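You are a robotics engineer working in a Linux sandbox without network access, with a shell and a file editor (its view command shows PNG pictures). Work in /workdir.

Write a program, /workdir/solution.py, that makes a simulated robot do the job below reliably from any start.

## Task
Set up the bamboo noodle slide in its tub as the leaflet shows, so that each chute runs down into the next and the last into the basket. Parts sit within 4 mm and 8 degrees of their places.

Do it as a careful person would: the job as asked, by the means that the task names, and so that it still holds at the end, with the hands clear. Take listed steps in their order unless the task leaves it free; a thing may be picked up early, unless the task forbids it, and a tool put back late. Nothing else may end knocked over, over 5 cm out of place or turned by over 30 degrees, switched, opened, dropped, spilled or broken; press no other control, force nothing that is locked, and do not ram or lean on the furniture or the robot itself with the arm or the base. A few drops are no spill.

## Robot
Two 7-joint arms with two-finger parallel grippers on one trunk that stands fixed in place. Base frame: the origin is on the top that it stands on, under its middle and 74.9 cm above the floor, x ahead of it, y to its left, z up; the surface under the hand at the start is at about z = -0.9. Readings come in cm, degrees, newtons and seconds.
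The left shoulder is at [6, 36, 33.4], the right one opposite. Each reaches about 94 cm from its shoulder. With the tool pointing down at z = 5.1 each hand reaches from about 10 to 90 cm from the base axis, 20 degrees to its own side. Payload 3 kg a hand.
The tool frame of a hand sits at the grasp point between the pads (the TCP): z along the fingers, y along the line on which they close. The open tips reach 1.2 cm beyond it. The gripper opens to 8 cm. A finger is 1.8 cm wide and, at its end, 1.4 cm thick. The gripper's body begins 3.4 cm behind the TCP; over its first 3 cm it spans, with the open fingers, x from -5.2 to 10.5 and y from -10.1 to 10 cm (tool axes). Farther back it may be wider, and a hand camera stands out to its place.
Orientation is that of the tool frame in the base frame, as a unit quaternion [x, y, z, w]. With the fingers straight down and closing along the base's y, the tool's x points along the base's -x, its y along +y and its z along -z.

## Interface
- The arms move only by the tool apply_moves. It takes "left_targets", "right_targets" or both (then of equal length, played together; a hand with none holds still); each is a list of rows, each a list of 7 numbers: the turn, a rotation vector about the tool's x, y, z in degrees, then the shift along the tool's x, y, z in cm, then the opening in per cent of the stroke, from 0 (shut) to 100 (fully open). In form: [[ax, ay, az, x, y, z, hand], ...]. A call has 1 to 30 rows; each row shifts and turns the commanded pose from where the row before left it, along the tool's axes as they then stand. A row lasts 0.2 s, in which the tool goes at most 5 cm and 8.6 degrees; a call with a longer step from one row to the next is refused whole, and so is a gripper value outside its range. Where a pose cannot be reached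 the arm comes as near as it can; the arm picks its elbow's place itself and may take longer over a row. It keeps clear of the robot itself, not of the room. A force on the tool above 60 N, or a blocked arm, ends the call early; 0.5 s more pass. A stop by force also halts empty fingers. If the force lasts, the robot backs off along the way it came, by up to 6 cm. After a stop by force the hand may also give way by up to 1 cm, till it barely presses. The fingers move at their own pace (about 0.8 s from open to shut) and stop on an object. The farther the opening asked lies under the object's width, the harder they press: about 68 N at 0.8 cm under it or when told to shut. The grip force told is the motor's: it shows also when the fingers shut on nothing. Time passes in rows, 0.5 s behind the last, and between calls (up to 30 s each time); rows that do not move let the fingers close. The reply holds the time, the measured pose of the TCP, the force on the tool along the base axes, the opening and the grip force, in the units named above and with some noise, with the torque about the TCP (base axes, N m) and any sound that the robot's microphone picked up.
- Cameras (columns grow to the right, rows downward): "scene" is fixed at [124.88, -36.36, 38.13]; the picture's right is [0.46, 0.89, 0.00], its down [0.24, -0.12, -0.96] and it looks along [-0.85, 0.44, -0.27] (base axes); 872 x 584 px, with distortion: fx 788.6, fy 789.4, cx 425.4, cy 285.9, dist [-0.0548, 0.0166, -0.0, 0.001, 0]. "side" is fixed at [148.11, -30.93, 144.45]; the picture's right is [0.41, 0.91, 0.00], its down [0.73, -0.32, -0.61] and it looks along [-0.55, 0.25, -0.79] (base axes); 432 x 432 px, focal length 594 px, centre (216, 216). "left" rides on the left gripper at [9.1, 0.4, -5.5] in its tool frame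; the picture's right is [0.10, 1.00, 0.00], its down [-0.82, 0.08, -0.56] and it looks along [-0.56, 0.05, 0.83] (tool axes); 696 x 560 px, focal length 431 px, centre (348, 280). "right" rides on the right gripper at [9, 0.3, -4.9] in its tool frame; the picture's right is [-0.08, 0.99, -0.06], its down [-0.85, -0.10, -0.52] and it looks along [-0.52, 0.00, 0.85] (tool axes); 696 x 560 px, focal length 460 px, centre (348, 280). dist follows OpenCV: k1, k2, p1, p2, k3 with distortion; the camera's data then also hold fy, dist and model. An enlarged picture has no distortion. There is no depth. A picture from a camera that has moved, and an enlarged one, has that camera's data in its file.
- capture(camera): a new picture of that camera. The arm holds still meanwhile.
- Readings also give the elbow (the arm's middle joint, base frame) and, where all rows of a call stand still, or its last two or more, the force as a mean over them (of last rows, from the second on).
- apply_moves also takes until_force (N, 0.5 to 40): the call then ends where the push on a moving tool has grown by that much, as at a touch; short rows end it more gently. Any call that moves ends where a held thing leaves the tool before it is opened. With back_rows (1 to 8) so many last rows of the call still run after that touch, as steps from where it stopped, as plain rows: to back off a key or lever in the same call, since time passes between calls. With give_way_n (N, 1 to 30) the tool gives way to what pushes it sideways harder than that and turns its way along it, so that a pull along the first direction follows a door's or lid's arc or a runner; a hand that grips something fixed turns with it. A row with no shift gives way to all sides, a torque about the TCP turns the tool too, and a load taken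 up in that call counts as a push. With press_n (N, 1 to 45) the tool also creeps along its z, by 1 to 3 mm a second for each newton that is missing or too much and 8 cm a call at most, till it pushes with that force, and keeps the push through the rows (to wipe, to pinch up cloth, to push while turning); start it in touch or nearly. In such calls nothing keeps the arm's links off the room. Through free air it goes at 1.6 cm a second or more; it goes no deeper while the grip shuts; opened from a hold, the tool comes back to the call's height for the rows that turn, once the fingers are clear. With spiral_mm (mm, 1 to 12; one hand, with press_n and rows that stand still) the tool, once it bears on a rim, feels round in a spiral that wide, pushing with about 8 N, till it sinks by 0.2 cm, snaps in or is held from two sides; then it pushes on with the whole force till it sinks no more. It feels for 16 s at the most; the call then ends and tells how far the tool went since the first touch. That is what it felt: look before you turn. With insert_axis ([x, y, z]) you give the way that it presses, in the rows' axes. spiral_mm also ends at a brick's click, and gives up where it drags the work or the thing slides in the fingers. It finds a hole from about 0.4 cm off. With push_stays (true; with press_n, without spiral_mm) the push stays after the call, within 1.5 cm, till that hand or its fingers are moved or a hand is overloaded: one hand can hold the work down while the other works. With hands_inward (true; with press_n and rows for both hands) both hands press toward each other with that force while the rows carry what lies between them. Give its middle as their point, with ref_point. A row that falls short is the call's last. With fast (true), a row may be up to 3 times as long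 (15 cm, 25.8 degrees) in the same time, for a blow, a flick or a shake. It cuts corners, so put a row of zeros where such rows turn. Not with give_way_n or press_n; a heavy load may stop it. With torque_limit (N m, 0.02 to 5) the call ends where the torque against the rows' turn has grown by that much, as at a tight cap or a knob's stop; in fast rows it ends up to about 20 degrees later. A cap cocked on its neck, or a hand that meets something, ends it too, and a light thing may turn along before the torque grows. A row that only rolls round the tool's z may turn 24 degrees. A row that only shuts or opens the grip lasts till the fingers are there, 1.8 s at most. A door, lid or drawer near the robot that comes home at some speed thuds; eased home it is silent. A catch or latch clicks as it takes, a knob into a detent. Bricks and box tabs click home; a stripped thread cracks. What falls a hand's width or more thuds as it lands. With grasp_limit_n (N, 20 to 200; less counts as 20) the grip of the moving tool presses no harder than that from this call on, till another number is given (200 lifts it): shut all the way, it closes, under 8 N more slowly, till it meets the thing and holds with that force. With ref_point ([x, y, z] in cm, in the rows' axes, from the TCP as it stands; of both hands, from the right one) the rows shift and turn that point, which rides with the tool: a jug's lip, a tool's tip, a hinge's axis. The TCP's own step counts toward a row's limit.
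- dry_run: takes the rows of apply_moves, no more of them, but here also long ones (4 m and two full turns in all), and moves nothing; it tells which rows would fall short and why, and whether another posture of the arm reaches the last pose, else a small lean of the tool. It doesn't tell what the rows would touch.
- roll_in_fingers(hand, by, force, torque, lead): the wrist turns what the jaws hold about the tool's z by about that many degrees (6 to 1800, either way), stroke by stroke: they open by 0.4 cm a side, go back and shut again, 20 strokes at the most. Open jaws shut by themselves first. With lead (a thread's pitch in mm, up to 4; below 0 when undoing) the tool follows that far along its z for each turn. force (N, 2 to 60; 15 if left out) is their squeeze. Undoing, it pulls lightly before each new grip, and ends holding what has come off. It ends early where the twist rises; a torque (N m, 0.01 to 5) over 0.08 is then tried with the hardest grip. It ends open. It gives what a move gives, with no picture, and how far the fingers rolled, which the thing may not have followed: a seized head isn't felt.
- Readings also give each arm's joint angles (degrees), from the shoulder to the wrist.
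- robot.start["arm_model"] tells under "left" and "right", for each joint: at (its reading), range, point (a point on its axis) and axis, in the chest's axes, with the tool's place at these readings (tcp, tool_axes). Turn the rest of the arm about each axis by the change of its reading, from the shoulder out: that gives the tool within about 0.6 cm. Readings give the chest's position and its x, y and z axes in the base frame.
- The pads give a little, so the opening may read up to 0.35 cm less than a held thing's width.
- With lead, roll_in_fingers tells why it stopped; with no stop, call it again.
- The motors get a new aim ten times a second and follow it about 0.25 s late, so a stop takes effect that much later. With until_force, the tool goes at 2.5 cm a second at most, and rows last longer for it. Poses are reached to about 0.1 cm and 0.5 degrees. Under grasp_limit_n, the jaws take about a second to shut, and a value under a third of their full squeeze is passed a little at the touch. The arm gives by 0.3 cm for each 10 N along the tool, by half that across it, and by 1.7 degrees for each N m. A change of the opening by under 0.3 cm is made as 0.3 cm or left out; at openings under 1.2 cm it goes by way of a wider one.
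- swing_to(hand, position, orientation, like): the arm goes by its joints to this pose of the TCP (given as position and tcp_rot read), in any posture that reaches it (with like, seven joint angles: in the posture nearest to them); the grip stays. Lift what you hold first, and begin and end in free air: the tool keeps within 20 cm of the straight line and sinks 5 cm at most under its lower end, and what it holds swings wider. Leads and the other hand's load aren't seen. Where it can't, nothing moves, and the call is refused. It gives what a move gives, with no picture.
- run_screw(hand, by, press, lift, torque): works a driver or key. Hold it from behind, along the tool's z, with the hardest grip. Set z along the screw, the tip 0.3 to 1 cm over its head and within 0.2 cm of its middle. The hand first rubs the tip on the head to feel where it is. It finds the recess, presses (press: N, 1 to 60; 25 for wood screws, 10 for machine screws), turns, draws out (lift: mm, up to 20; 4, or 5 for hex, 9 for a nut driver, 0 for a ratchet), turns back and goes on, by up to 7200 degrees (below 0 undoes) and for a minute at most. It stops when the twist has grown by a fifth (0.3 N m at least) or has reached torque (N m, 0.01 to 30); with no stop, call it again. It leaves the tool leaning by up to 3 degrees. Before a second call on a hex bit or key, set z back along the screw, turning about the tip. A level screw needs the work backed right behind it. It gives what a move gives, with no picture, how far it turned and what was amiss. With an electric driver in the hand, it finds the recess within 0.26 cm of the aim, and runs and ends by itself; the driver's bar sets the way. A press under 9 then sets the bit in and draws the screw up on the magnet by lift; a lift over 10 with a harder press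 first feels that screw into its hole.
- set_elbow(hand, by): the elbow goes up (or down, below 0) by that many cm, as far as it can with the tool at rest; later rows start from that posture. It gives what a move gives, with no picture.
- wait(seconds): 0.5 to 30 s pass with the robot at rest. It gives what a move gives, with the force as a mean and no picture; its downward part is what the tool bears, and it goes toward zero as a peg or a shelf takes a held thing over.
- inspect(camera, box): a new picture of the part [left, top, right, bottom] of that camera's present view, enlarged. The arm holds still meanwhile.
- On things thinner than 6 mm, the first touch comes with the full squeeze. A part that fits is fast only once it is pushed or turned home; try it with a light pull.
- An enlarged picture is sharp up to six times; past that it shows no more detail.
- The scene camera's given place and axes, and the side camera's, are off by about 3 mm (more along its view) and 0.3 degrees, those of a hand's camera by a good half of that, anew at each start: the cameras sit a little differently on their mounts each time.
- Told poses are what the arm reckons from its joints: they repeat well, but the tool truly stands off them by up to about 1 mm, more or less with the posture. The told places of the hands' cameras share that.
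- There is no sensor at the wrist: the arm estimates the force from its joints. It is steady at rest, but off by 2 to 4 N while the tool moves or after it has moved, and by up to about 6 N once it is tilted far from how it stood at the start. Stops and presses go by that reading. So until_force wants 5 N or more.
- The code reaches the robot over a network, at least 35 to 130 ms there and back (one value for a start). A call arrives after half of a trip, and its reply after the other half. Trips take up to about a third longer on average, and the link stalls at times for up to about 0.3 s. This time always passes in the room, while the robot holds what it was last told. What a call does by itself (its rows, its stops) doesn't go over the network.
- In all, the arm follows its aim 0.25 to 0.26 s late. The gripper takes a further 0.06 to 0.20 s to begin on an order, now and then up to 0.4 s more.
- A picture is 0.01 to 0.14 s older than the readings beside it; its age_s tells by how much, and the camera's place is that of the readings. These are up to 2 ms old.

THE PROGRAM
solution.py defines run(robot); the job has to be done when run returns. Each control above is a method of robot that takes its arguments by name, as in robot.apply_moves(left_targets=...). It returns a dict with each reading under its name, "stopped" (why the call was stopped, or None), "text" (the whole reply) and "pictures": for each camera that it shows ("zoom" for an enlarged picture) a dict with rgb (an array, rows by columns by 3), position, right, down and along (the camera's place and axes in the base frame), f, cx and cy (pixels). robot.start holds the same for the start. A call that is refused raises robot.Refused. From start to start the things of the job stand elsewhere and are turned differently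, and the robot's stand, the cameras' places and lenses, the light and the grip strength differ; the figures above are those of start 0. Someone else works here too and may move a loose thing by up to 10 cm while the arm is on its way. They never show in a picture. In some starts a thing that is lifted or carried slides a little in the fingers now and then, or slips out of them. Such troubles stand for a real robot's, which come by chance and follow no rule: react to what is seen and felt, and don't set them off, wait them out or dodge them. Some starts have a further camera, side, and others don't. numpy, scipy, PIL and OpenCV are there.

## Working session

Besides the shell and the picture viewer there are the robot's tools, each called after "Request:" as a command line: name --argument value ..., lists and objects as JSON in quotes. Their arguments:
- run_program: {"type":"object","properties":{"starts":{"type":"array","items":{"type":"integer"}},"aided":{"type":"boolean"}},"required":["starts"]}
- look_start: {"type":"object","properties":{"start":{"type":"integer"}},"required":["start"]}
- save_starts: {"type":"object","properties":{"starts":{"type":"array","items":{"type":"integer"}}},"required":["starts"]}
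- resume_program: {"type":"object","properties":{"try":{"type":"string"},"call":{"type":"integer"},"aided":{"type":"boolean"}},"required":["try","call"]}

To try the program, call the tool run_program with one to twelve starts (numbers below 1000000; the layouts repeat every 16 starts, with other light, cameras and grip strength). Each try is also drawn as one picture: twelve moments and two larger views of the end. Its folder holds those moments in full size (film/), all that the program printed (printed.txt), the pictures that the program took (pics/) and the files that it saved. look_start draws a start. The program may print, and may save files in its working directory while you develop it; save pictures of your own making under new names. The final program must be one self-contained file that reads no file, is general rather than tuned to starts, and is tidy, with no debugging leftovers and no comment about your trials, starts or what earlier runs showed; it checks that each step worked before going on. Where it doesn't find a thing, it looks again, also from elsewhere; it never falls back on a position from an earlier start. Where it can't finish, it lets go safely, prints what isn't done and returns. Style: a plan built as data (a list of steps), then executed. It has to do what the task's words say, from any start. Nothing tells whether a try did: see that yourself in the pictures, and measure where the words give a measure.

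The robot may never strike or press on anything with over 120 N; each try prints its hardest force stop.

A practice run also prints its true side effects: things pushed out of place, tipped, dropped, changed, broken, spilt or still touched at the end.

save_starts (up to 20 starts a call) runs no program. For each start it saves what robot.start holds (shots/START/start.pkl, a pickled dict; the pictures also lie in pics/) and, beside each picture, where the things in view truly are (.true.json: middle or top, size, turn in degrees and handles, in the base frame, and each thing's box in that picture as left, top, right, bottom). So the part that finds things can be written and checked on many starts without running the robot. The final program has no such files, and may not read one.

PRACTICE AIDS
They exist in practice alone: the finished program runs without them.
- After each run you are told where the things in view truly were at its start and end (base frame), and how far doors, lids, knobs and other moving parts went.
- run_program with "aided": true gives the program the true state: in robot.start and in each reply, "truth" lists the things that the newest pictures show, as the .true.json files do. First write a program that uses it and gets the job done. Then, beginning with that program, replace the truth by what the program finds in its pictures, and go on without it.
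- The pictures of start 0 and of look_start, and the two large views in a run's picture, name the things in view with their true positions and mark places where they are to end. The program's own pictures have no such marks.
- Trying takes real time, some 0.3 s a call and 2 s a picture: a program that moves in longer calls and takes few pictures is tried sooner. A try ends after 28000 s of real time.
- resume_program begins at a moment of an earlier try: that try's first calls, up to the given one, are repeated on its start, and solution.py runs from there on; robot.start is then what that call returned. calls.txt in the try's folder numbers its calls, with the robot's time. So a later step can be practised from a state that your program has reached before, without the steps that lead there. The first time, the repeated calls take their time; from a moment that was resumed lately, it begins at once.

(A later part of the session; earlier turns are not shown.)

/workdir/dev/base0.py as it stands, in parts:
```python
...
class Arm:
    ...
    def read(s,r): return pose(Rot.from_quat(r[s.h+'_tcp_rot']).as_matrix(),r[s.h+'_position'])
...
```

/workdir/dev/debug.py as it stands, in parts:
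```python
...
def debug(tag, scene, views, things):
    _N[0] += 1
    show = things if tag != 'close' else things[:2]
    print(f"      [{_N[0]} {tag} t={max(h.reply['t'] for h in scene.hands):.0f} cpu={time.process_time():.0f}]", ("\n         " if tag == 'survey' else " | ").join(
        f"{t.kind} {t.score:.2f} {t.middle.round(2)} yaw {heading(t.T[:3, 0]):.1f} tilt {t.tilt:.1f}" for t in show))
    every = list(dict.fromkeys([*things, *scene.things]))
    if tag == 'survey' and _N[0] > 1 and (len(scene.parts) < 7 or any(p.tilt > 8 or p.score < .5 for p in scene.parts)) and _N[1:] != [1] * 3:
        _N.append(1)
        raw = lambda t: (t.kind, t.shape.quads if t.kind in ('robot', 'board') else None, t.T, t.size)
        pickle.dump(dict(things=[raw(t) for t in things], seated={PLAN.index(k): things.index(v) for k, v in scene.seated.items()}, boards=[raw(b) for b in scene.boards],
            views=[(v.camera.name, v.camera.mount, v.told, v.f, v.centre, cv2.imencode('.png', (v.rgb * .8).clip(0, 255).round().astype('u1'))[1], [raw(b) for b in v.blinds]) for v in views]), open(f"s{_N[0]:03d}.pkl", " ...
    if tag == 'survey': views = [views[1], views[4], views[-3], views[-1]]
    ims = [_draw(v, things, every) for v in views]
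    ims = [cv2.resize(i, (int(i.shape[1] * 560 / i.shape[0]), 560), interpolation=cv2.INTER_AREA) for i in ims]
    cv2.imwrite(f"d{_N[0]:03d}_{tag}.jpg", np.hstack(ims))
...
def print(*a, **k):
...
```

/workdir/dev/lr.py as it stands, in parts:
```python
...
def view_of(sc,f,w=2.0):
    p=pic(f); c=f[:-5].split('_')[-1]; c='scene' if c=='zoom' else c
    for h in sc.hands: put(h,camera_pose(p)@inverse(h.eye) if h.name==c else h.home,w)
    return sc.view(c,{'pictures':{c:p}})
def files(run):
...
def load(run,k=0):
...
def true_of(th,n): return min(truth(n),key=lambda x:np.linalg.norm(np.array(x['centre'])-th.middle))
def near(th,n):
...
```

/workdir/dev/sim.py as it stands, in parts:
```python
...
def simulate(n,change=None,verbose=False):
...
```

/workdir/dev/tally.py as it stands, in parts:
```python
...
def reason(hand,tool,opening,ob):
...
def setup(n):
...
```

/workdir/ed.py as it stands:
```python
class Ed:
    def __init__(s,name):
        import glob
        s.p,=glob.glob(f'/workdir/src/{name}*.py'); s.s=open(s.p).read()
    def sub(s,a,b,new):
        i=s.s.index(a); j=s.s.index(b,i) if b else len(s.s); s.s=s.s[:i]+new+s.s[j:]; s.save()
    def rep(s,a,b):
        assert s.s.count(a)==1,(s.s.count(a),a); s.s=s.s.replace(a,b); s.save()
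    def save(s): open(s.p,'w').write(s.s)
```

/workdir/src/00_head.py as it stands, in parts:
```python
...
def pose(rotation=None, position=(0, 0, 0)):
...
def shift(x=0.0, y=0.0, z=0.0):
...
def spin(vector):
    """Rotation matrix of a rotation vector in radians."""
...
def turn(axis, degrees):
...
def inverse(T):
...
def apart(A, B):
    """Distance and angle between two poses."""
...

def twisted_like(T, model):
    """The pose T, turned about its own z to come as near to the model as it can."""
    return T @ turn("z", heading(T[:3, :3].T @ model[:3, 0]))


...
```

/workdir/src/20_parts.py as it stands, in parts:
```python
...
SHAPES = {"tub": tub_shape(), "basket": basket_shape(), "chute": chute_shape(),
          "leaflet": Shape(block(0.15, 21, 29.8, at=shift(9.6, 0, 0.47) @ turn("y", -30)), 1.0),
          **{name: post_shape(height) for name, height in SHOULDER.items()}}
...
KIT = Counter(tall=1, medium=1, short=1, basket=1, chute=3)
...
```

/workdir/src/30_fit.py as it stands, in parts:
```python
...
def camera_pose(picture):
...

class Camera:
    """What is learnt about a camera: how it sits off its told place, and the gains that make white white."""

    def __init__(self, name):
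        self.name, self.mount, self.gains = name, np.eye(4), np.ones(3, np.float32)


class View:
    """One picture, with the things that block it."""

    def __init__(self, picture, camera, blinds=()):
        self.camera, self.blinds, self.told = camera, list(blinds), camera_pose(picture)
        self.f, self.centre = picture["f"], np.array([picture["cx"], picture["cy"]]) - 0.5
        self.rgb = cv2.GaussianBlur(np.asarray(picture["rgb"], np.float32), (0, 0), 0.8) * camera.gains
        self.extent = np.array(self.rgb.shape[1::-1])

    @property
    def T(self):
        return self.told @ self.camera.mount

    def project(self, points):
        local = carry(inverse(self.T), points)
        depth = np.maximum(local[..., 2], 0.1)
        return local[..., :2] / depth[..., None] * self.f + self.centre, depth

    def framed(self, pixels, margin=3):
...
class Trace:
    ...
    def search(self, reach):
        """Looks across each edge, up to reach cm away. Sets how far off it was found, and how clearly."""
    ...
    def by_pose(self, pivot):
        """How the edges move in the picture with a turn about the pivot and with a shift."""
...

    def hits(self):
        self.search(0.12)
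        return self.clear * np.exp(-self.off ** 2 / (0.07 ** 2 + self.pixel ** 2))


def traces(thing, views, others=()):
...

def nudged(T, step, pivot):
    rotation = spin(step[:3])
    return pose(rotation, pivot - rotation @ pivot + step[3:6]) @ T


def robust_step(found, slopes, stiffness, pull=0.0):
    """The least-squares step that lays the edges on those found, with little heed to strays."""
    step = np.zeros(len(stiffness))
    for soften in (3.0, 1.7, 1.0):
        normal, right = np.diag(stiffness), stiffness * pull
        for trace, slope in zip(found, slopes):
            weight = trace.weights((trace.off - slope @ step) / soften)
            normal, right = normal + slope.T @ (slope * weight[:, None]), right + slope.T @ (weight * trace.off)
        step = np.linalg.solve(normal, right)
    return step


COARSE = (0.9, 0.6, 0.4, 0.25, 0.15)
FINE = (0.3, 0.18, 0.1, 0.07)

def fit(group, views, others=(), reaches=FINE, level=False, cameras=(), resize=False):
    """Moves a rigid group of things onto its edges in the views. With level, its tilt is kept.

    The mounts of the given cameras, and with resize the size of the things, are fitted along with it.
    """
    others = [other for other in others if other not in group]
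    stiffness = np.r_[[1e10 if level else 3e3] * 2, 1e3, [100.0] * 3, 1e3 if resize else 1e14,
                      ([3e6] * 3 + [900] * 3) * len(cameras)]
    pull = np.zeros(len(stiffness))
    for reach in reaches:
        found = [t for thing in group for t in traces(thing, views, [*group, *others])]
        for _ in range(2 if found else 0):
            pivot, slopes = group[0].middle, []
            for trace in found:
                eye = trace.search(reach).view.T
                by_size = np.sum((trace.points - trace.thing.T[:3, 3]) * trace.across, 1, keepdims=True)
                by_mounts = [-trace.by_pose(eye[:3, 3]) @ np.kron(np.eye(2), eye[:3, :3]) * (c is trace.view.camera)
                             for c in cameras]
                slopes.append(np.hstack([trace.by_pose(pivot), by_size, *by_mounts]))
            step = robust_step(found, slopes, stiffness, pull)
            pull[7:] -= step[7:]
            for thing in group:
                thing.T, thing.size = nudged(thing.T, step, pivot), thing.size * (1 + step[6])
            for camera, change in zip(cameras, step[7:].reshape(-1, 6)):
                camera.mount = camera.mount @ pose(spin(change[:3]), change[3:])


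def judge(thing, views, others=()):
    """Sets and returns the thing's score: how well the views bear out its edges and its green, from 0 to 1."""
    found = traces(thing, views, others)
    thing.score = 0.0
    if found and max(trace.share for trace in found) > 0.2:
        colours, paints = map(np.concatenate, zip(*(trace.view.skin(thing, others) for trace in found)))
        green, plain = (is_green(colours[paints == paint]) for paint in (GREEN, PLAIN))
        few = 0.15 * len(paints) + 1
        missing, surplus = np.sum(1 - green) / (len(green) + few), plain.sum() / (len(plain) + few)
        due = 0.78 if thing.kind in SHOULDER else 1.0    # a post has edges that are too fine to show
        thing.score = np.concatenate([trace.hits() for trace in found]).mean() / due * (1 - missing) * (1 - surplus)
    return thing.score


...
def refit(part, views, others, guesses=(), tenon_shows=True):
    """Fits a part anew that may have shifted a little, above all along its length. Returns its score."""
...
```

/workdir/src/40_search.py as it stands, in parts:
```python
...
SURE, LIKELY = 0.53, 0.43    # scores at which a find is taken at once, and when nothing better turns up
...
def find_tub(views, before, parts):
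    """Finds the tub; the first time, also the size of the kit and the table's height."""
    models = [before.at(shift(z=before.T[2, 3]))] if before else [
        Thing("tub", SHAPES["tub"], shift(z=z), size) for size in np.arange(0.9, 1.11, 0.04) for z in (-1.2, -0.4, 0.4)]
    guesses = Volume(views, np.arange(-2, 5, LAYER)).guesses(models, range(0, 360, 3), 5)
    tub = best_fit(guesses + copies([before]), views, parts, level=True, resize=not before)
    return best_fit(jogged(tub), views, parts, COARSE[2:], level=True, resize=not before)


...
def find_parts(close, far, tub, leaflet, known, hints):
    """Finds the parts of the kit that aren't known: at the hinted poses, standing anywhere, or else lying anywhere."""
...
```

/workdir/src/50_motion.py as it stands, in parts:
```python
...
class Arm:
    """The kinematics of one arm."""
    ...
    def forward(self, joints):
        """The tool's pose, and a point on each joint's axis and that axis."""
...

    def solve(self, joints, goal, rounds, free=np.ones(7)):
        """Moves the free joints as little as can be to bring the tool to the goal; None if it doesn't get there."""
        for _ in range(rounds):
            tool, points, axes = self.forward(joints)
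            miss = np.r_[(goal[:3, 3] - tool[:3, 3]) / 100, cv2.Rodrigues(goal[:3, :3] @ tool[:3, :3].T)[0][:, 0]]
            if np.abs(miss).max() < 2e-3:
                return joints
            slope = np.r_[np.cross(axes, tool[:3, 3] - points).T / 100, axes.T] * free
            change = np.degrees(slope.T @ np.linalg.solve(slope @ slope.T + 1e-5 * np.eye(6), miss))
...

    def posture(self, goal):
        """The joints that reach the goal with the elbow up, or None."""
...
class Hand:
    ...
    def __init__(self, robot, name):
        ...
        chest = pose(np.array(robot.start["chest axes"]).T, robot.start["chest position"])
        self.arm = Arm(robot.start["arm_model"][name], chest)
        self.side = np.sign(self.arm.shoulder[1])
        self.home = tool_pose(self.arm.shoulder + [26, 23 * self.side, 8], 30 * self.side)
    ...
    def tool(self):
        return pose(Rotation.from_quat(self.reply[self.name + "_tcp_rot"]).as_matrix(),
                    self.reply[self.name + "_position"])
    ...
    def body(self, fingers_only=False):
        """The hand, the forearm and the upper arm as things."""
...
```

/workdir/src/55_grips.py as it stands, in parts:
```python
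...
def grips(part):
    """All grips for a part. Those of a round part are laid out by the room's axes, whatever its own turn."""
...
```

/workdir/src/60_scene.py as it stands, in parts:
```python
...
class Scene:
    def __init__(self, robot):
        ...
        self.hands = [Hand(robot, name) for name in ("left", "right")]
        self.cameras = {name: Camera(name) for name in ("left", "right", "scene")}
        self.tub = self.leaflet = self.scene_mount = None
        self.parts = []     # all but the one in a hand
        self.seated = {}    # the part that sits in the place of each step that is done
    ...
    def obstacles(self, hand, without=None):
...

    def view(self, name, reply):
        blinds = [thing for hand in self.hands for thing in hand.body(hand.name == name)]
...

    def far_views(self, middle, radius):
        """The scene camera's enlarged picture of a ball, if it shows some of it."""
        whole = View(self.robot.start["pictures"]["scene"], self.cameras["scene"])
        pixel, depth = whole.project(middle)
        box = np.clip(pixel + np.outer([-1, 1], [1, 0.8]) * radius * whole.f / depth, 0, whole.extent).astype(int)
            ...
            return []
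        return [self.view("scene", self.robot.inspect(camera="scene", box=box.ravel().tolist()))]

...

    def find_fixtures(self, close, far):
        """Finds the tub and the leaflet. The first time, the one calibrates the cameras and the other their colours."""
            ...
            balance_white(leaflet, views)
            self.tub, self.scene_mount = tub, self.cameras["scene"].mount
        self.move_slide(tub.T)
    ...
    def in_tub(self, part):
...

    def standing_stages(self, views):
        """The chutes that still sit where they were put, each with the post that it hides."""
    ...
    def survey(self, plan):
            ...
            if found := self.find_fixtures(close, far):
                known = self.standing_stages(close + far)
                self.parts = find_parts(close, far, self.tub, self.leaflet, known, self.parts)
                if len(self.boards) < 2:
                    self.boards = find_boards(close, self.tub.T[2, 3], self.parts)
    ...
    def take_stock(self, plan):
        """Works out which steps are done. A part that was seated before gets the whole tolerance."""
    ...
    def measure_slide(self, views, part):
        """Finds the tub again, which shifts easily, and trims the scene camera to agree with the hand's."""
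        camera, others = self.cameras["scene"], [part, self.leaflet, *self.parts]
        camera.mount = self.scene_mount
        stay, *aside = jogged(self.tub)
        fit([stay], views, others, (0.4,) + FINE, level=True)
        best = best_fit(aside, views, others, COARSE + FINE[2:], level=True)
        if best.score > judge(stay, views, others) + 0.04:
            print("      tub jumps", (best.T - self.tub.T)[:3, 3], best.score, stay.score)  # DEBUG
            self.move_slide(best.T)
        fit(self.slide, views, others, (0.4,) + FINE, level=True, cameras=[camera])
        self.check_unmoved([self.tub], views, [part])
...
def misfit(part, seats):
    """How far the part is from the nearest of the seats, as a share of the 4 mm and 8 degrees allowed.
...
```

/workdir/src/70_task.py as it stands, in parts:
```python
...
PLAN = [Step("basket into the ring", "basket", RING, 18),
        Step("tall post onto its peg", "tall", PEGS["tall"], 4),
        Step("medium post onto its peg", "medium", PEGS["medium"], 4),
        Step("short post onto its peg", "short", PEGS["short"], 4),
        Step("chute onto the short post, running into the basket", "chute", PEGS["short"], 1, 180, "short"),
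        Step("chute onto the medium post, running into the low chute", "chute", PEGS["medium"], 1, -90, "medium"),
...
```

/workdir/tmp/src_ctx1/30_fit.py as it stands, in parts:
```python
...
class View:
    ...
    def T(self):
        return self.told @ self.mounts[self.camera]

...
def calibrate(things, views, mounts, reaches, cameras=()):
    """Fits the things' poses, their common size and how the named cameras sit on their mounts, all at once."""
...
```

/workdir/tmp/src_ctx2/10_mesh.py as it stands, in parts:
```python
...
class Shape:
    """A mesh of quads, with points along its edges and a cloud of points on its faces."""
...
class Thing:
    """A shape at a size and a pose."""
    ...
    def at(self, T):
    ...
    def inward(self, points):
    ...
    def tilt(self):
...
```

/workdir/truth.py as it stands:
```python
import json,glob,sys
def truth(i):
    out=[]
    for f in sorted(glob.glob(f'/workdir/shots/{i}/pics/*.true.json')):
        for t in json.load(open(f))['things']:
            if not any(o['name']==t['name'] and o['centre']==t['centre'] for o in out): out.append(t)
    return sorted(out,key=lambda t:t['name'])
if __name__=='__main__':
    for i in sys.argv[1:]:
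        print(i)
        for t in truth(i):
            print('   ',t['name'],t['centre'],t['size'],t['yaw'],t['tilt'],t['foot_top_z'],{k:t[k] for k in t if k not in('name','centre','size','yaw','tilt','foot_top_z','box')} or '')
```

```bash
cd /workdir && cp -r src tmp/src_ctx3 && cat > dev/t_perview3.py <<'EOF'
exec(open('/workdir/dev/lr.py').read())
for run in sys.argv[1:]:
    sc,views,n=load(run)
    raw,cams=pickle.load(open(f'tmp/found_{run}.pkl','rb'))
    things=[Thing(k,SHAPES[k],T,s) for k,T,s in raw]
    size=true_of(things[0],n)['size'][0]/27
    tr=[]
    for th in things:
        if th.kind=='leaflet': continue
        x=true_of(th,n); th.size=size
        th.T=turn('z',x['yaw']); th.T=shift(*np.array(x['centre'])-th.middle)@th.T
        tr.append(th)
    for v in views: v.rgb*=cams[v.camera.name][1]; v.told0=v.told
    for h in sc.hands:
      name=h.name
      vs=[v for v in views if v.camera.name==name]; c=vs[0].camera
      for v in vs:
          _,P,A=h.arm.forward(h.arm.posture(v.told0@inverse(h.eye)))
          v.tw=np.r_[np.kron(np.eye(2),v.told0[:3,:3].T),np.c_[A,np.cross(A,v.told0[:3,3]-P)],np.eye(6)]
      for mode,extra in (('tilt',[1e12]*7+[3e4]*3+[1e12]*3),('joints',[3e5]*4+[3e4]*3+[1e12]*6),('j+shift',[3e5]*4+[3e4]*3+[1e12]*3+[100]*3)):
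        W=np.zeros(19)
        for v in vs: v.told=v.told0
        stiffness=np.r_[[3e4]*3,[9.]*3,extra]
        for reach in (.6,.4,.3,.2,.15,.1):
            found=[t for th in tr for t in traces(th,vs,things)]
            for _ in range(2):
                sl=[-t.search(reach).by_pose(t.view.told0[:3,3])@t.view.tw.T for t in found]
                W+=robust_step(found,sl,stiffness,-W)
                for v in vs: v.told=nudged(v.told0,W@v.tw,v.told0[:3,3])
        print(n,name,mode,'score %.3f'%np.concatenate([t.hits() for t in found]).mean(),'rot',np.degrees(W[:3]),'pos',W[3:6],'J',np.degrees(W[6:13]),W[16:],flush=True)
EOF
export OMP_NUM_THREADS=1 OPENBLAS_NUM_THREADS=1
(python3 dev/t_perview3.py 011_start{32,33,38} > tmp/a.txt 2>&1 &
python3 dev/t_perview3.py 011_start{40,42,44} > tmp/b.txt 2>&1 ; wait); cat tmp/a.txt tmp/b.txt
```

```text
32 left tilt score 0.613 rot [ 0.15 -0.23 -0.26] pos [ 0.23 -0.03  0.42] J [-0. -0. -0. -0. -0. -0.  0.] [-0.  0. -0.]
32 left joints score 0.655 rot [ 0.1  -0.19 -0.03] pos [ 0.13 -0.09  0.42] J [ 0.06 -0.14 -0.11  0.11 -0.11 -0.17 -0.09] [ 0. -0.  0.]
32 left j+shift score 0.657 rot [ 0.09 -0.2  -0.06] pos [ 0.14 -0.1   0.41] J [ 0.06 -0.15 -0.08  0.15 -0.14 -0.18 -0.08] [ 0.02 -0.02  0.01]
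32 right tilt score 0.661 rot [ 0.27 -0.09  0.14] pos [ 0.02  0.16 -0.03] J [ 0. -0.  0. -0.  0. -0.  0.] [-0.  0. -0.]
32 right joints score 0.672 rot [ 0.26 -0.03  0.17] pos [-0.05  0.15  0.02] J [ 0.02 -0.11 -0.04  0.03  0.1  -0.07  0.1 ] [-0.  0.  0.]
32 right j+shift score 0.673 rot [ 0.27 -0.03  0.18] pos [-0.06  0.12  0.07] J [ 0.03 -0.02 -0.06  0.05  0.1  -0.18  0.09] [-0.04 -0.    0.16]
33 left tilt score 0.762 rot [-0.06  0.05 -0.13] pos [ 0.03 -0.05 -0.15] J [-0. -0. -0. -0. -0. -0.  0.] [-0. -0. -0.]
33 left joints score 0.767 rot [-0.09  0.09 -0.03] pos [-0.04 -0.06 -0.26] J [-0.    0.06 -0.04  0.05 -0.01 -0.14  0.04] [ 0. -0.  0.]
33 left j+shift score 0.770 rot [-0.1   0.08 -0.07] pos [-0.03 -0.09 -0.24] J [ 0.    0.02  0.02  0.16 -0.04 -0.2   0.06] [ 0.05 -0.    0.06]
33 right tilt score 0.549 rot [-0.12 -0.15  0.41] pos [ 0.11 -0.16 -0.21] J [-0.  0. -0.  0. -0.  0.  0.] [-0. -0. -0.]
33 right joints score 0.650 rot [-0.01 -0.04 -0.01] pos [ 0.15 -0.09 -0.22] J [ 0.32 -0.03 -0.39  0.11 -0.26 -0.11 -0.01] [0. 0. 0.]
33 right j+shift score 0.651 rot [-0.01 -0.02  0.03] pos [ 0.14 -0.1  -0.19] J [ 0.34 -0.02 -0.35  0.2  -0.3  -0.17  0.01] [0.04 0.02 0.11]
38 left tilt score 0.609 rot [-0.14 -0.   -0.05] pos [ 0.16 -0.05  0.2 ] J [-0.  0. -0.  0.  0.  0. -0.] [-0.  0.  0.]
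38 left joints score 0.606 rot [-0.17  0.06 -0.14] pos [ 0.13 -0.1   0.28] J [-0.05 -0.23  0.07  0.16 -0.04  0.08 -0.02] [-0.  0. -0.]
38 left j+shift score 0.623 rot [-0.12  0.03 -0.05] pos [ 0.13 -0.04  0.25] J [ 0.07 -0.21 -0.06  0.04  0.01  0.13  0.04] [-0.06  0.1  -0.1 ]
38 right tilt score 0.573 rot [ 0.03 -0.13  0.04] pos [ 0.06  0.02 -0.01] J [ 0. -0.  0. -0. -0. -0.  0.] [-0.  0.  0.]
38 right joints score 0.582 rot [-0.01 -0.07 -0.06] pos [ 0.06 -0.05  0.04] J [ 0.09 -0.21 -0.03  0.11 -0.01 -0.08  0.01] [-0.  0.  0.]
38 right j+shift score 0.586 rot [-0.01 -0.07 -0.1 ] pos [ 0.05 -0.05  0.05] J [-0.   -0.08 -0.02 -0.   -0.02 -0.07 -0.02] [-0.08  0.06  0.06]
40 left tilt score 0.750 rot [ 0.01  0.14 -0.06] pos [-0.03 -0.03  0.01] J [-0. -0.  0. -0.  0. -0.  0.] [0. 0. 0.]
40 left joints score 0.743 rot [0.08 0.03 0.09] pos [ 0.02 -0.    0.15] J [ 0.07 -0.36 -0.04  0.23  0.02 -0.02  0.1 ] [-0.  0. -0.]
40 left j+shift score 0.760 rot [0.08 0.07 0.14] pos [-0.    0.01  0.16] J [ 0.09 -0.18 -0.18 -0.03  0.07  0.05  0.  ] [-0.14  0.02 -0.02]
40 right tilt score 0.636 rot [-0.07 -0.11 -0.02] pos [ 0.38  0.06 -0.1 ] J [ 0.  0.  0.  0.  0.  0. -0.] [-0.  0.  0.]
40 right joints score 0.712 rot [-0.15  0.01  0.17] pos [ 0.26  0.02 -0.12] J [ 0.08  0.13  0.13 -0.09  0.04  0.2   0.13] [-0. -0.  0.]
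40 right j+shift score 0.716 rot [-0.15  0.01  0.14] pos [ 0.26  0.01 -0.12] J [ 0.1   0.19  0.06 -0.16  0.04  0.16  0.13] [-0.08 -0.02  0.01]
42 left tilt score 0.774 rot [ 0.06  0.11 -0.01] pos [ 0.03 -0.24 -0.35] J [0. 0. 0. 0. 0. 0. 0.] [-0.  0.  0.]
42 left joints score 0.784 rot [ 0.05  0.08 -0.  ] pos [ 0.03 -0.26 -0.3 ] J [ 0.12 -0.14 -0.05  0.1  -0.02  0.02  0.05] [ 0.  0. -0.]
42 left j+shift score 0.787 rot [0.05 0.06 0.01] pos [ 0.04 -0.24 -0.3 ] J [ 0.19 -0.25 -0.09  0.08 -0.01  0.11  0.07] [ 0.02  0.03 -0.12]
42 right tilt score 0.563 rot [ 0.34  0.51 -0.67] pos [ 0.08 -0.02  0.12] J [ 0. -0.  0. -0.  0. -0. -0.] [ 0.  0. -0.]
42 right joints score 0.704 rot [ 0.26  0.25 -0.12] pos [ 0.07 -0.09  0.04] J [-0.18 -0.11  0.28  0.05  0.26 -0.15 -0.2 ] [-0.  0.  0.]
42 right j+shift score 0.707 rot [ 0.25  0.23 -0.14] pos [ 0.07 -0.12  0.11] J [-0.14  0.    0.2  -0.02  0.26 -0.19 -0.22] [-0.06 -0.01  0.12]
44 left tilt score 0.725 rot [ 0.19 -0.03 -0.15] pos [ 0.03 -0.11 -0.24] J [-0.  0. -0.  0.  0.  0.  0.] [-0.  0. -0.]
44 left joints score 0.727 rot [ 0.17 -0.02 -0.05] pos [ 0.01 -0.12 -0.27] J [ 0.08 -0.04 -0.17  0.09  0.04 -0.11 -0.01] [ 0. -0. -0.]
44 left j+shift score 0.735 rot [ 0.15 -0.06 -0.09] pos [ 0.03 -0.13 -0.32] J [ 0.06 -0.17 -0.06  0.24  0.01 -0.1   0.06] [ 0.1  -0.01 -0.06]
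44 right tilt score 0.573 rot [-0.2   0.03  0.27] pos [-0.02 -0.29  0.04] J [-0.  0. -0.  0. -0.  0.  0.] [-0. -0. -0.]
44 right joints score 0.594 rot [-0.1   0.12  0.11] pos [-0.06 -0.22  0.16] J [ 0.13 -0.23 -0.22  0.13 -0.12 -0.09 -0.03] [0. 0. 0.]
44 right j+shift score 0.615 rot [-0.13  0.1   0.28] pos [-0.01 -0.34  0.26] J [ 0.28 -0.34 -0.13  0.59 -0.22 -0.34  0.07] [0.22 0.01 0.37]
```

```bash
cd /workdir && cat > tmp/e1.py <<'EOF'
import sys; sys.path.insert(0,'/workdir')
from ed import Ed
e=Ed('30')
e.sub('class Camera:','    def project(self','''class Camera:
    """What is learnt about a camera: how far it is off its told pose, and the gains that make white white."""

    # The usual errors: the turn (radians) and the shift of its mount, and the turns of the joints that carry it.
    SPREAD = np.array([0.004] * 3 + [0.22] * 3 + [0.0025] * 7)

    def __init__(self, name):
        self.name, self.errors, self.gains = name, np.zeros(13), np.ones(3, np.float32)


class View:
    """One picture, with the things that block it and the way that each joint moves its camera."""

    def __init__(self, picture, camera, blinds=(), by_joints=np.zeros((7, 6))):
        self.camera, self.blinds, self.told = camera, list(blinds), camera_pose(picture)
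        self.by_errors = np.r_[np.kron(np.eye(2), self.told[:3, :3].T), by_joints]
        self.f, self.centre = picture["f"], np.array([picture["cx"], picture["cy"]]) - 0.5
        self.rgb = cv2.GaussianBlur(np.asarray(picture["rgb"], np.float32), (0, 0), 0.8) * camera.gains
        self.extent = np.array(self.rgb.shape[1::-1])

    @property
    def T(self):
        return nudged(self.told, self.camera.errors @ self.by_errors, self.told[:3, 3])

''')
e.sub('def nudged(','def robust_step','')
e.rep('''    def hits(self):''','''    def by_errors(self):
        """How they move with the errors of the camera."""
        return -self.by_pose(self.view.told[:3, 3]) @ self.view.by_errors.T

    def hits(self):''')
e.sub('def fit(group','def judge(','''def fit(things, views, others=(), reaches=FINE, cameras=(), rigid=True, resize=False):
    """Moves things onto their edges in the views, as one rigid group or each on its own. Only parts may tilt.

    The errors of the given cameras, and with resize the size of the things, are fitted along with them.
    """
    groups = [things] if rigid else [[thing] for thing in things]
    others = [*things, *(other for other in others if other not in things)]
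    stiffness = np.concatenate([*([3e3 if group[0].kind in KIT else 1e10] * 2 + [1e3] + [100] * 3 for group in groups),
                                [1e3 if resize else 1e14], *(TRUST / camera.SPREAD ** 2 for camera in cameras)])
    pull, count = np.zeros(len(stiffness)), 6 * len(groups)
    for reach in reaches:
        found = [trace for thing in things for trace in traces(thing, views, others)]
        for _ in range(2 if found else 0):
            pivots = [group[0].middle for group in groups]
            slopes = [np.column_stack([*(trace.by_pose(at) * (trace.thing in group) for group, at in zip(groups, pivots)),
                                       np.sum((trace.points - trace.thing.T[:3, 3]) * trace.across, 1),
                                       *(trace.by_errors() * (camera is trace.view.camera) for camera in cameras)])
                      for trace in (trace.search(reach) for trace in found)]
            step = robust_step(found, slopes, stiffness, pull)
            pull[count + 1:] -= step[count + 1:]
            for group, pivot, change in zip(groups, pivots, step[:count].reshape(-1, 6)):
                for thing in group:
                    thing.T, thing.size = nudged(thing.T, change, pivot), thing.size * (1 + step[count])
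            for camera, change in zip(cameras, step[count + 1:].reshape(-1, 13)):
                camera.errors = camera.errors + change


''')
e.rep('COARSE = (0.9','TRUST = float(__import__("os").environ.get("TRUST", 30))\nCOARSE = (0.9')
e=Ed('00')
e.rep('def twisted_like','''def nudged(T, step, pivot):
    """The pose T, turned about the pivot by the step's first half (radians) and shifted by its second."""
    rotation = spin(step[:3])
    return pose(rotation, pivot - rotation @ pivot + step[3:]) @ T


def twisted_like''')
e=Ed('40')
e.s=e.s.replace(', level=True','');e.save()
e=Ed('50')
e.rep('''    def solve(self''','''    def slopes(self, joints, point):
        """How the tool turns, and how this point of it shifts, with each joint."""
        _, points, axes = self.forward(joints)
        return np.c_[axes, np.cross(axes, point - points)]

    def solve(self''')
e.rep('''        self.arm = Arm(robot.start["arm_model"][name], chest)
''','''        self.arm, self.camera = Arm(robot.start["arm_model"][name], chest), Camera(name)
''')
e.sub('''        return pose(Rotation.from_quat(''','''    @property
    def joints''','''        position = self.reply[self.name + "_position"]
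        told = pose(Rotation.from_quat(self.reply[self.name + "_tcp_rot"]).as_matrix(), position)
        return nudged(told, self.camera.errors[6:] @ self.arm.slopes(self.joints, position), position)

''')
e=Ed('60')
e.s=e.s.replace(', level=True','');e.save()
e.rep('''        self.cameras = {name: Camera(name) for name in ("left", "right", "scene")}
        self.tub = self.leaflet = self.scene_mount = None
''','''        self.camera = Camera("scene")
        self.tub = self.leaflet = self.trim = None
''')
e.sub('    def view(self, name, reply):','    def far_views','''    def view(self, picture, holder=None):
        """The picture of a hand's camera, or else of the scene camera."""
        blinds = [thing for hand in self.hands for thing in hand.body(hand is holder)]
        if holder:
            return View(picture, holder.camera, blinds, holder.arm.slopes(holder.joints, picture["position"]))
        return View(picture, self.camera, blinds)

    def hand_view(self, hand):
        return self.view(self.robot.capture(camera=hand.name)["pictures"][hand.name], hand)

''')
e.rep('self.cameras["scene"])\n        pixel','self.camera)\n        pixel')
e.rep('''[self.view("scene", self.robot.inspect(camera="scene", box=box.ravel().tolist()))]''','''[self.view(self.robot.inspect(camera="scene", box=box.ravel().tolist())["pictures"]["zoom"])]''')
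e.rep('''            fit([tub], views, (), COARSE + FINE, cameras=list(self.cameras.values()), resize=True)
''','''            self.calibrate([tub], views, COARSE + FINE)
''')
e.rep('''self.tub, self.scene_mount = tub, self.cameras["scene"].mount''','self.tub = tub')
e.rep('''    def find_fixtures(''','''    def calibrate(self, things, views, reaches):
        """Fits the errors of all cameras along with the poses and the size of these things."""
        cameras = [self.camera] + [hand.camera for hand in self.hands]
        fit(things, views, self.things, reaches, cameras, rigid=False, resize=True)
        self.trim = self.camera.errors

    def find_fixtures(''')
e.rep('''        camera, others = self.cameras["scene"], [part, self.leaflet, *self.parts]
        camera.mount = self.scene_mount
''','''        self.camera.errors, others = self.trim, [part, self.leaflet, *self.parts]
''')
e.rep('cameras=[camera]','[self.camera]')
EOF
python3 tmp/e1.py
python3 - <<'EOF'
s=open('/workdir/dev/lr.py').read()
s=s.replace("return sc.view(c,{'pictures':{c:p}})","return sc.view(p,next((h for h in sc.hands if h.name==c),None))")
open('/workdir/dev/lr.py','w').write(s)
EOF
cat > dev/t_cal.py <<'EOF'
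exec(open('/workdir/dev/lr.py').read())
def show(tag):
    for p in sc.things: judge(p,views,sc.things)
    print(n,tag,round(time.time()-t),'tub err',sc.tub.middle-true_of(sc.tub,n)['centre'],'size %.3f/%.3f'%(sc.tub.size,true_of(sc.tub,n)['size'][0]/27),'far %.2f close %.2f'%(judge(sc.tub,far,sc.parts),judge(sc.tub,close,sc.parts)),'leaf %.2f'%sc.leaflet.score,'|'.join(near(p,n) for p in sc.parts),flush=True)
for run in sys.argv[1:]:
    sc,views,n=load(run); t=time.time()
    close,far=views[:-1],views[-1:]
    ok=sc.find_fixtures(close,far)
    sc.parts=find_parts(close,far,sc.tub,sc.leaflet,[],[])
    show(ok)
    sc.calibrate([sc.tub]+sc.parts,views,COARSE[1:]+FINE)
    fit([sc.leaflet],views,sc.things)
    show('  BA')
    print('      tool off',[np.round([apart(v.told@inverse(h.eye),nudged(v.told,h.camera.errors[6:]@v.by_errors[6:],v.told[:3,3])@inverse(h.eye))[0] for v in views if v.camera is h.camera],2) for h in sc.hands])
    pickle.dump(([(p.kind,p.T,p.size) for p in sc.things],{c.name:(c.errors,c.gains) for c in {v.camera for v in views}}),open(f'tmp/found_{run}.pkl','wb'))
EOF
export OMP_NUM_THREADS=1 OPENBLAS_NUM_THREADS=1
(python3 dev/t_cal.py 011_start{32,33,34,38} > tmp/a.txt 2>&1 &
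python3 dev/t_cal.py 011_start{37,40,42,44} > tmp/b.txt 2>&1 ; wait); cat tmp/a.txt tmp/b.txt
```

```text
32 True 27 tub err [0.02 0.   0.07] size 0.984/0.985 far 0.88 close 0.86 leaf 0.77 tal 0.77 0.06/-1|bas 0.74 0.07/-0|chu 0.71 0.11/-0|med 0.69 0.03/2|chu 0.68 0.12/-0|chu 0.64 0.15/0|sho 0.63 0.09/-0
32   BA 31 tub err [0.02 0.03 0.02] size 0.984/0.985 far 0.88 close 0.86 leaf 0.77 tal 0.80 0.02/-1|bas 0.76 0.07/-0|chu 0.74 0.09/-0|med 0.70 0.05/1|chu 0.68 0.11/-0|chu 0.66 0.11/0|sho 0.64 0.05/0
      tool off [array([0.11, 0.11, 0.1 , 0.1 , 0.1 , 0.09]), array([0.09, 0.07, 0.08, 0.08, 0.05, 0.06])]
33 True 25 tub err [-0.06 -0.02  0.09] size 0.957/0.959 far 0.76 close 0.83 leaf 0.72 tal 0.78 0.15/-2|med 0.74 0.08/-0|chu 0.72 0.06/0|sho 0.71 0.12/1|bas 0.71 0.09/-0|chu 0.69 0.11/-0|chu 0.68 0.07/-0
33   BA 28 tub err [-0.03 -0.01  0.1 ] size 0.958/0.959 far 0.74 close 0.84 leaf 0.71 tal 0.78 0.17/-2|med 0.74 0.09/-0|chu 0.72 0.08/0|sho 0.71 0.12/1|bas 0.71 0.11/-0|chu 0.71 0.09/-0|chu 0.69 0.08/-0
      tool off [array([0.03, 0.03, 0.03, 0.03, 0.02, 0.02]), array([0.15, 0.12, 0.15, 0.15, 0.17, 0.14])]
34 True 25 tub err [0.02 0.   0.04] size 1.002/1.004 far 0.76 close 0.86 leaf 0.80 bas 0.74 0.07/0|chu 0.74 0.05/-0|tal 0.71 0.07/1|chu 0.67 0.04/-0|med 0.69 0.03/-0|sho 0.62 0.03/-1|chu 0.60 0.06/0
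34   BA 29 tub err [-0.01  0.    0.07] size 1.002/1.004 far 0.73 close 0.86 leaf 0.79 bas 0.74 0.06/-0|chu 0.74 0.08/-0|tal 0.73 0.09/1|chu 0.68 0.05/-0|med 0.71 0.05/-0|sho 0.64 0.05/-1|chu 0.62 0.09/0
      tool off [array([0.04, 0.04, 0.04, 0.04, 0.04, 0.04]), array([0.08, 0.08, 0.06, 0.05, 0.06, 0.05])]
38 True 33 tub err [ 0.02 -0.1  -0.03] size 0.997/1.000 far 0.76 close 0.84 leaf 0.81 chu 0.67 0.20/-0|tal 0.67 0.10/0|chu 0.65 0.14/0|chu 0.64 0.14/0|bas 0.64 0.07/-0|med 0.61 0.09/-1|sho 0.52 0.10/-0
38   BA 36 tub err [ 0.02 -0.08 -0.03] size 0.997/1.000 far 0.77 close 0.84 leaf 0.79 chu 0.68 0.16/-0|tal 0.69 0.08/0|chu 0.65 0.15/0|chu 0.65 0.11/0|bas 0.66 0.03/0|med 0.62 0.07/-1|sho 0.54 0.09/-4
      tool off [array([0.09, 0.08, 0.09, 0.09, 0.07, 0.08]), array([0.05, 0.04, 0.04, 0.03, 0.03, 0.03])]
37 True 28 tub err [ 0.08  0.06 -0.07] size 0.980/0.978 far 0.85 close 0.90 leaf 0.69 chu 0.78 0.17/0|bas 0.72 0.18/0|chu 0.71 0.13/-0|chu 0.70 0.18/-0|med 0.69 0.11/-2|tal 0.69 0.12/-0|sho 0.58 0.18/-3
37   BA 32 tub err [ 0.02  0.07 -0.01] size 0.980/0.978 far 0.89 close 0.90 leaf 0.74 chu 0.78 0.16/0|bas 0.74 0.08/0|chu 0.72 0.12/-0|chu 0.72 0.16/-0|med 0.72 0.04/-1|tal 0.73 0.06/-1|sho 0.63 0.06/-3
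      tool off [array([0.08, 0.08, 0.07, 0.07, 0.06, 0.06]), array([0.12, 0.1 , 0.11, 0.11, 0.11, 0.12])]
40 True 26 tub err [ 0.08  0.01 -0.08] size 0.949/0.948 far 0.77 close 0.89 leaf 0.55 tal 0.85 0.13/3|med 0.80 0.13/-2|sho 0.74 0.10/2|bas 0.72 0.15/0|chu 0.73 0.09/-0|chu 0.69 0.08/0|chu 0.69 0.11/0
40   BA 30 tub err [ 0.07 -0.01 -0.05] size 0.948/0.948 far 0.79 close 0.89 leaf 0.53 tal 0.86 0.10/1|med 0.80 0.09/-2|sho 0.76 0.07/0|bas 0.74 0.12/0|chu 0.76 0.08/-0|chu 0.72 0.09/0|chu 0.71 0.13/0
      tool off [array([0.09, 0.09, 0.08, 0.08, 0.07, 0.06]), array([0.18, 0.17, 0.16, 0.15, 0.13, 0.12])]
42 True 25 tub err [-0.01 -0.01 -0.01] size 0.989/0.993 far 0.80 close 0.89 leaf 0.79 tal 0.86 0.08/-2|med 0.81 0.11/1|sho 0.74 0.14/-2|chu 0.73 0.09/0|chu 0.72 0.10/0|bas 0.70 0.11/0|chu 0.68 0.11/0
42   BA 28 tub err [ 0.07  0.02 -0.02] size 0.991/0.993 far 0.79 close 0.90 leaf 0.79 tal 0.87 0.12/-1|med 0.82 0.14/1|sho 0.75 0.12/-2|chu 0.77 0.08/0|chu 0.77 0.05/0|bas 0.71 0.13/0|chu 0.72 0.04/0
      tool off [array([0.04, 0.03, 0.04, 0.04, 0.04, 0.04]), array([0.21, 0.19, 0.19, 0.18, 0.17, 0.17])]
44 True 26 tub err [-0.16  0.07  0.09] size 1.020/1.022 far 0.86 close 0.86 leaf 0.76 chu 0.78 0.19/0|chu 0.74 0.21/0|chu 0.73 0.19/0|bas 0.70 0.15/0|tal 0.66 0.11/0|med 0.64 0.10/-0|sho 0.62 0.16/2
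44   BA 30 tub err [-0.09  0.04  0.  ] size 1.023/1.022 far 0.86 close 0.86 leaf 0.75 chu 0.79 0.10/-0|chu 0.75 0.12/0|chu 0.74 0.08/0|bas 0.71 0.12/-0|tal 0.74 0.07/-1|med 0.66 0.05/0|sho 0.66 0.04/2
      tool off [array([0.07, 0.07, 0.06, 0.06, 0.06, 0.06]), array([0.12, 0.12, 0.08, 0.08, 0.09, 0.08])]
```

```bash
cd /workdir && cat dev/sim.py dev/tally.py
```

```text
"""Kinematic stand-in for the robot: exercises the planner without pictures."""
import sys,pickle,os,time,io,contextlib
sys.path.insert(0,'/workdir'); os.chdir('/workdir')
import glob
exec(''.join(open(f).read() for f in sorted(glob.glob('src/*.py'))))
from truth import truth
np.set_printoptions(suppress=True,linewidth=200,precision=2)
def debug(*a): pass
class Fake:
    class Refused(Exception): pass
    def __init__(s,n):
        s.start=pickle.load(open(f'shots/{n}/start.pkl','rb')); s.r={k:v for k,v in s.start.items() if k!='pictures'}; s.r['stopped']=None
        s.h={k:Hand(s,k) for k in('left','right')}; s.aim={k:h.tool for k,h in s.h.items()}; s.rows=0; s.minslack=99
    def put(s,k,T,j):
        s.aim[k]=T; s.r[k+'_position']=T[:3,3].tolist(); s.r[k+'_tcp_rot']=Rotation.from_matrix(T[:3,:3]).as_quat().tolist(); s.r[k+'_joint angles']=list(j)
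    def apply_moves(s,left_targets=None,right_targets=None,**o):
        k,rows=('left',left_targets) if left_targets else ('right',right_targets)
        for r in rows:
            s.rows+=1
            assert np.linalg.norm(r[:3])<8.6 and np.linalg.norm(r[3:6])<5,r
            T=s.aim[k]@pose(spin(np.radians(r[:3])),r[3:6]); j=s.h[k].arm.solve(np.array(s.r[k+'_joint angles']),T,9)
            s.minslack=min(s.minslack,s.h[k].arm.slack(j))
            if j is None: print('UNREACHED'); break
            s.put(k,T,j); s.r[k+'_gripper_width']=r[6]/12.5 if r[6] else s.width
        return dict(s.r)
    def dry_run(s,**k): return {'text':''}
    def swing_to(s,hand,position,orientation,like):
        s.put(hand,pose(Rotation.from_quat(orientation).as_matrix(),position),like); return dict(s.r)
def world(n):
    alt={1:17,4:20,7:23,14:30,15:47}.get(n,n)
    T=truth(alt)
    tb=[x for x in T if 'tub' in x['name']][0]; s=tb['size'][0]/27; z=tb['foot_top_z'][0]
    if os.path.exists(f'tmp/found{alt}.pkl'): th=[Thing(k,SHAPES[k],M,sz) for k,M,sz in pickle.load(open(f'tmp/found{alt}.pkl','rb'))[0]]; z=th[0].T[2,3]
    else:
        th=[Thing('tub',SHAPES['tub'],shift(*tb['centre'][:2],z)@turn('z',tb['yaw']),s)]
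        L=[x for x in T+truth(alt+16) if 'leaflet' in x['name']]; L=L[0] if L else {'centre':[20,4],'yaw':90}
        th.append(Thing('leaflet',SHAPES['leaflet'],shift(*L['centre'][:2],z)@turn('z',L['yaw']-90)))
        for x in T:
            k={'bamboo chute':'chute','catch basket':'basket'}.get(x['name'],x['name'].split()[0])
            if k in KIT and 'board' not in x['name']: th.append(Thing(k,SHAPES[k],shift(*x['centre'][:2],x['foot_top_z'][0])@turn('z',x['yaw']),s))
    B=[]
    for x in T+truth(alt+16 if alt<16 else alt-16):
        if 'board' in x['name'] and not any(np.linalg.norm(b.T[:2,3]-x['centre'][:2])<5 for b in B):
            w,l=x['size'][:2]; f=block(w/2,l/2,.8)
            if 'chute' in x['name']:
                for y in (-l/3,0,l/3): f+=block(.7,.7,.8,at=shift(0,y,.8))
            B.append(Thing('board',Shape(f,.6),shift(*x['centre'][:2],z)@turn('z',x['yaw'])))
    if os.path.exists(f'tmp/boards{alt}.pkl'): B=[Thing('board',Shape([(q,0) for q in Q],.6),M) for Q,M in pickle.load(open(f'tmp/boards{alt}.pkl','rb'))]
    return alt,th,B,None
def simulate(n,change=None,verbose=False):
    alt,th,B,F=world(n); rb=Fake(alt)
    if change: change(th,B)
    def survey(self,plan):
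        for h in self.hands: self.park(h)
        if not self.tub: self.tub,self.leaflet,*self.parts=th; self.boards=B
        self.take_stock(plan)
    def look(self,hand,part,g=()):
        if part in self.parts and 3<part.tilt<30: part.T=righted(part).T
        return []
    Scene.survey=survey; Scene.look_closely=look; Scene.check_unmoved=lambda *a:None; Scene.far_views=lambda *a:[]; Scene.hand_view=lambda *a:None
    g=globals(); g['judge']=lambda *a:1.0; g['best_fit']=lambda *a:type('X',(),{'score':1.0}); g['SPARE_ROUNDS']=4
    if '_pick' not in g: g['_pick']=g['pick_up']
    def pk(scene,hand,part,grip): rb.width=grip.width; _pick(scene,hand,part,grip)
    g['pick_up']=pk
    out=io.StringIO(); t=time.time()
    with contextlib.redirect_stdout(out): run(rb)
    L=[l for l in out.getvalue().splitlines() if not any(w in l for w in('settle','in hand','   at ','touched','left at','gripped'))]
    ok='set up' in L[-1]
    print(n,'OK' if ok else 'FAIL',len(th),'rows',rb.rows,'slack %.0f'%rb.minslack,'cpu %.0f'%(time.time()-t),'noroute',sum('no route' in l for l in L),'trouble',sum('Looking again' in l for l in L),' '.join(l.split()[1][0]+':'+l.split()[2][0]+l.split('cost ')[1].split()[0] for l in L if 'reach' in l),flush=True)
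    if verbose or not ok: print('\n'.join(l for l in L if verbose or 'Looking' in l or 'Not done' in l))
    return ok
if __name__=='__main__':
    v='-v' in sys.argv
    for n in [int(a) for a in sys.argv[1:] if a!='-v'] or range(16): simulate(n,None,v)
exec(open('/workdir/dev/sim.py').read().split("if __name__=='__main__'")[0])
def reason(hand,tool,opening,ob):
    lean=angle(tool[:3,2],-UP)
    if lean>62: return 'lean'
    if ob.hand_room(tool,opening)<.15:
        return 'floor' if hand_room(tool,opening,np.zeros((0,3)),ob.floor)<.15 else 'room'
    P=[hand.arm.posture(T) for T in (tool,tool@APPROACH)]
    for q in P:
        if q is None: return 'noik'
        if hand.arm.slack(q)<6: return 'j%d'%(1+np.argmin(np.minimum(q-hand.arm.limits[:,0],hand.arm.limits[:,1]-q)))
    if min(ob.room(*hand.arm.balls(q)) for q in P)<.5: return 'balls'
    s=hand.strain(tool,opening,ob)
    return 'approach' if s==np.inf else 'ok'
def setup(n):
    alt,th,B,F=world(n); rb=Fake(alt); sc=Scene(rb); sc.tub,sc.leaflet,*sc.parts=th; sc.boards=B
    for h in sc.hands: sc.park(h)
    return sc
if __name__=='__main__':
  for n in map(int,sys.argv[1:]):
    sc=setup(n)
    odd=max(sc.parts,key=lambda p:p.tilt*10+(p.kind=='chute')*50-p.middle[0])
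    print(n,odd.kind,odd.middle,heading(odd.T[:3,0]),odd.T[:3,2])
    for step in PLAN:
        c=[p for p in sc.parts if p.kind==step.kind and p not in sc.slide and p is not odd]
        if not c: break
        c[0].T=step.seats(sc,c[0])[0]; sc.take_stock(PLAN)
    goal=step.seats(sc,odd)[0]
    for h in sc.hands:
        ob=sc.obstacles(h,odd); C=Counter()
        for g in grips(odd):
            if hand_room(g.T,g.opening,odd.at(pose()).cloud,body_margin=.1)<=.1: C[round(g.width,1),'self']+=1; continue
            r=reason(h,odd.T@g.T,g.opening,ob)
            if r=='ok': r+='>'+reason(h,goal@g.T,g.opening,ob)
            C[round(g.width,1),r]+=1
        for w in sorted({k[0] for k in C}): print('  ',h.name,w,{k[1]:v for k,v in C.items() if k[0]==w})
```

```bash
cd /workdir && cat > tmp/e2.py <<'EOF'
import sys; sys.path.insert(0,'/workdir')
from ed import Ed
e=Ed('30')
e.rep('TRUST = float(__import__("os").environ.get("TRUST", 30))\nCOARSE','TRUST = 30    # weight of what is known of the cameras, since neighbouring edge points err alike\nCOARSE')
e=Ed('60')
e.sub('    def standing_stages','    def survey','''    def still_seated(self, views):
        """The seated parts that are seen to sit as they were left, and the posts that such chutes hide."""
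        kept = {}
        for step, part in reversed(self.seated.items()):
            seen, others = part.at(part.T), [thing for thing in self.things if thing is not part]
            if any(upper.post == part.kind for upper in kept) or \\
                    refit(seen, views, others) > LIKELY and misfit(seen, [part.T]) < 1:
                kept[step] = part
        return list(kept.values())

''')
e.rep('''                known = self.standing_stages(close + far)
                self.parts = find_parts(close, far, self.tub, self.leaflet, known, self.parts)
''','''                hints, known = self.parts, self.still_seated(close + far)
                self.parts = find_parts(close, far, self.tub, self.leaflet, known, hints)
                if not hints:
                    self.calibrate([self.tub, *self.parts], close + far, COARSE[1:] + FINE)
''')
e.rep('''        if best.score > judge(stay, views, others) + 0.04:''','''        if best.score > judge(stay, views, others) + 0.04 and abs(best.T - stay.T)[2, 3] < 0.2:''')
s=open('/workdir/dev/debug.py').read()
s=s.replace("(v.camera.name, v.camera.mount, v.told,","(v.camera.name, v.told @ inverse(v.told), v.T,")
open('/workdir/dev/debug.py','w').write(s)
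EOF
python3 tmp/e2.py
cat > dev/stuck.py <<'EOF'
exec(open('/workdir/dev/tally.py').read().split("if __name__=='__main__':\n  for n")[0])
def mk(k,Q,T,s): return Thing(k,SHAPES[k] if Q is None else Shape([(q,0) for q in Q],.6 if k=='board' else 2),T,s)
def from_dump(f):
    d=pickle.load(open(f,'rb')); n=int(f.split('start')[1].split('/')[0])
    return n,[mk(*t) for t in d['things']],[mk(*t) for t in d['boards']],None
def tally(sc,part):
    for h in sc.hands:
        ob=sc.obstacles(h,part); C=Counter()
        for g in grips(part):
            r=reason(h,part.T@g.T,g.opening,ob)
            if r!='lean': C[(round(g.width,1),g.firm),r]+=1
        for w in sorted({k[0] for k in C}): print('  ',h.name,w,{k[1]:v for k,v in C.items() if k[0]==w})
if __name__=='__main__':
    f=sys.argv[1]; world=lambda n: from_dump(f)
    sc=setup(0); sc.take_stock(PLAN)
    print([s.words[:22] for s in sc.seated])
    for p in sc.parts:
        if p not in sc.slide and (p.tilt>8 or sc.in_tub(p) or p.kind in sys.argv): print(p.kind,p.middle,'in tub',sc.tub.inward(p.middle),'tilt %.0f'%p.tilt); tally(sc,p)
    if '-s' in sys.argv: simulate(0,None,'-v' in sys.argv)
EOF
export OMP_NUM_THREADS=1 OPENBLAS_NUM_THREADS=1
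ls runs/011*/s0*.pkl; python3 dev/stuck.py runs/011_start40/s018.pkl; python3 dev/stuck.py $(ls runs/011_start45/s0*.pkl | tail -1)
```

```text
runs/011_start32/s015.pkl
runs/011_start34/s028.pkl
runs/011_start37/s011.pkl
runs/011_start37/s021.pkl
runs/011_start40/s011.pkl
runs/011_start40/s017.pkl
runs/011_start40/s018.pkl
runs/011_start42/s002.pkl
runs/011_start42/s023.pkl
runs/011_start44/s020.pkl
runs/011_start44/s037.pkl
runs/011_start45/s030.pkl
runs/011_start45/s031.pkl
['basket into the ring', 'tall post onto its peg', 'medium post onto its p']
short [52.95  9.82  2.77] in tub [ 7.12 -6.83  2.97] tilt 91
   left (np.float64(3.4), False) {'room': 84, 'floor': 12}
   left (np.float64(3.4), True) {'floor': 62, 'room': 14}
   right (np.float64(3.4), False) {'room': 84, 'floor': 12}
   right (np.float64(3.4), True) {'floor': 62, 'room': 14}
['basket into the ring', 'tall post onto its peg', 'medium post onto its p', 'short post onto its pe', 'chute onto the short p', 'chute onto the medium ']
chute [23.98 47.75  1.53] in tub [36.1   8.24  2.27] tilt 69
   left (0.4, False) {'room': 3, 'floor': 3}
   left (0.5, False) {'floor': 8}
   left (0.5, True) {'floor': 36}
   left (np.float64(2.8), False) {'room': 4, 'floor': 4}
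   right (0.4, False) {'room': 3, 'floor': 3}
   right (0.5, False) {'floor': 8}
   right (0.5, True) {'floor': 36}
   right (np.float64(2.8), False) {'room': 4, 'floor': 4}
```

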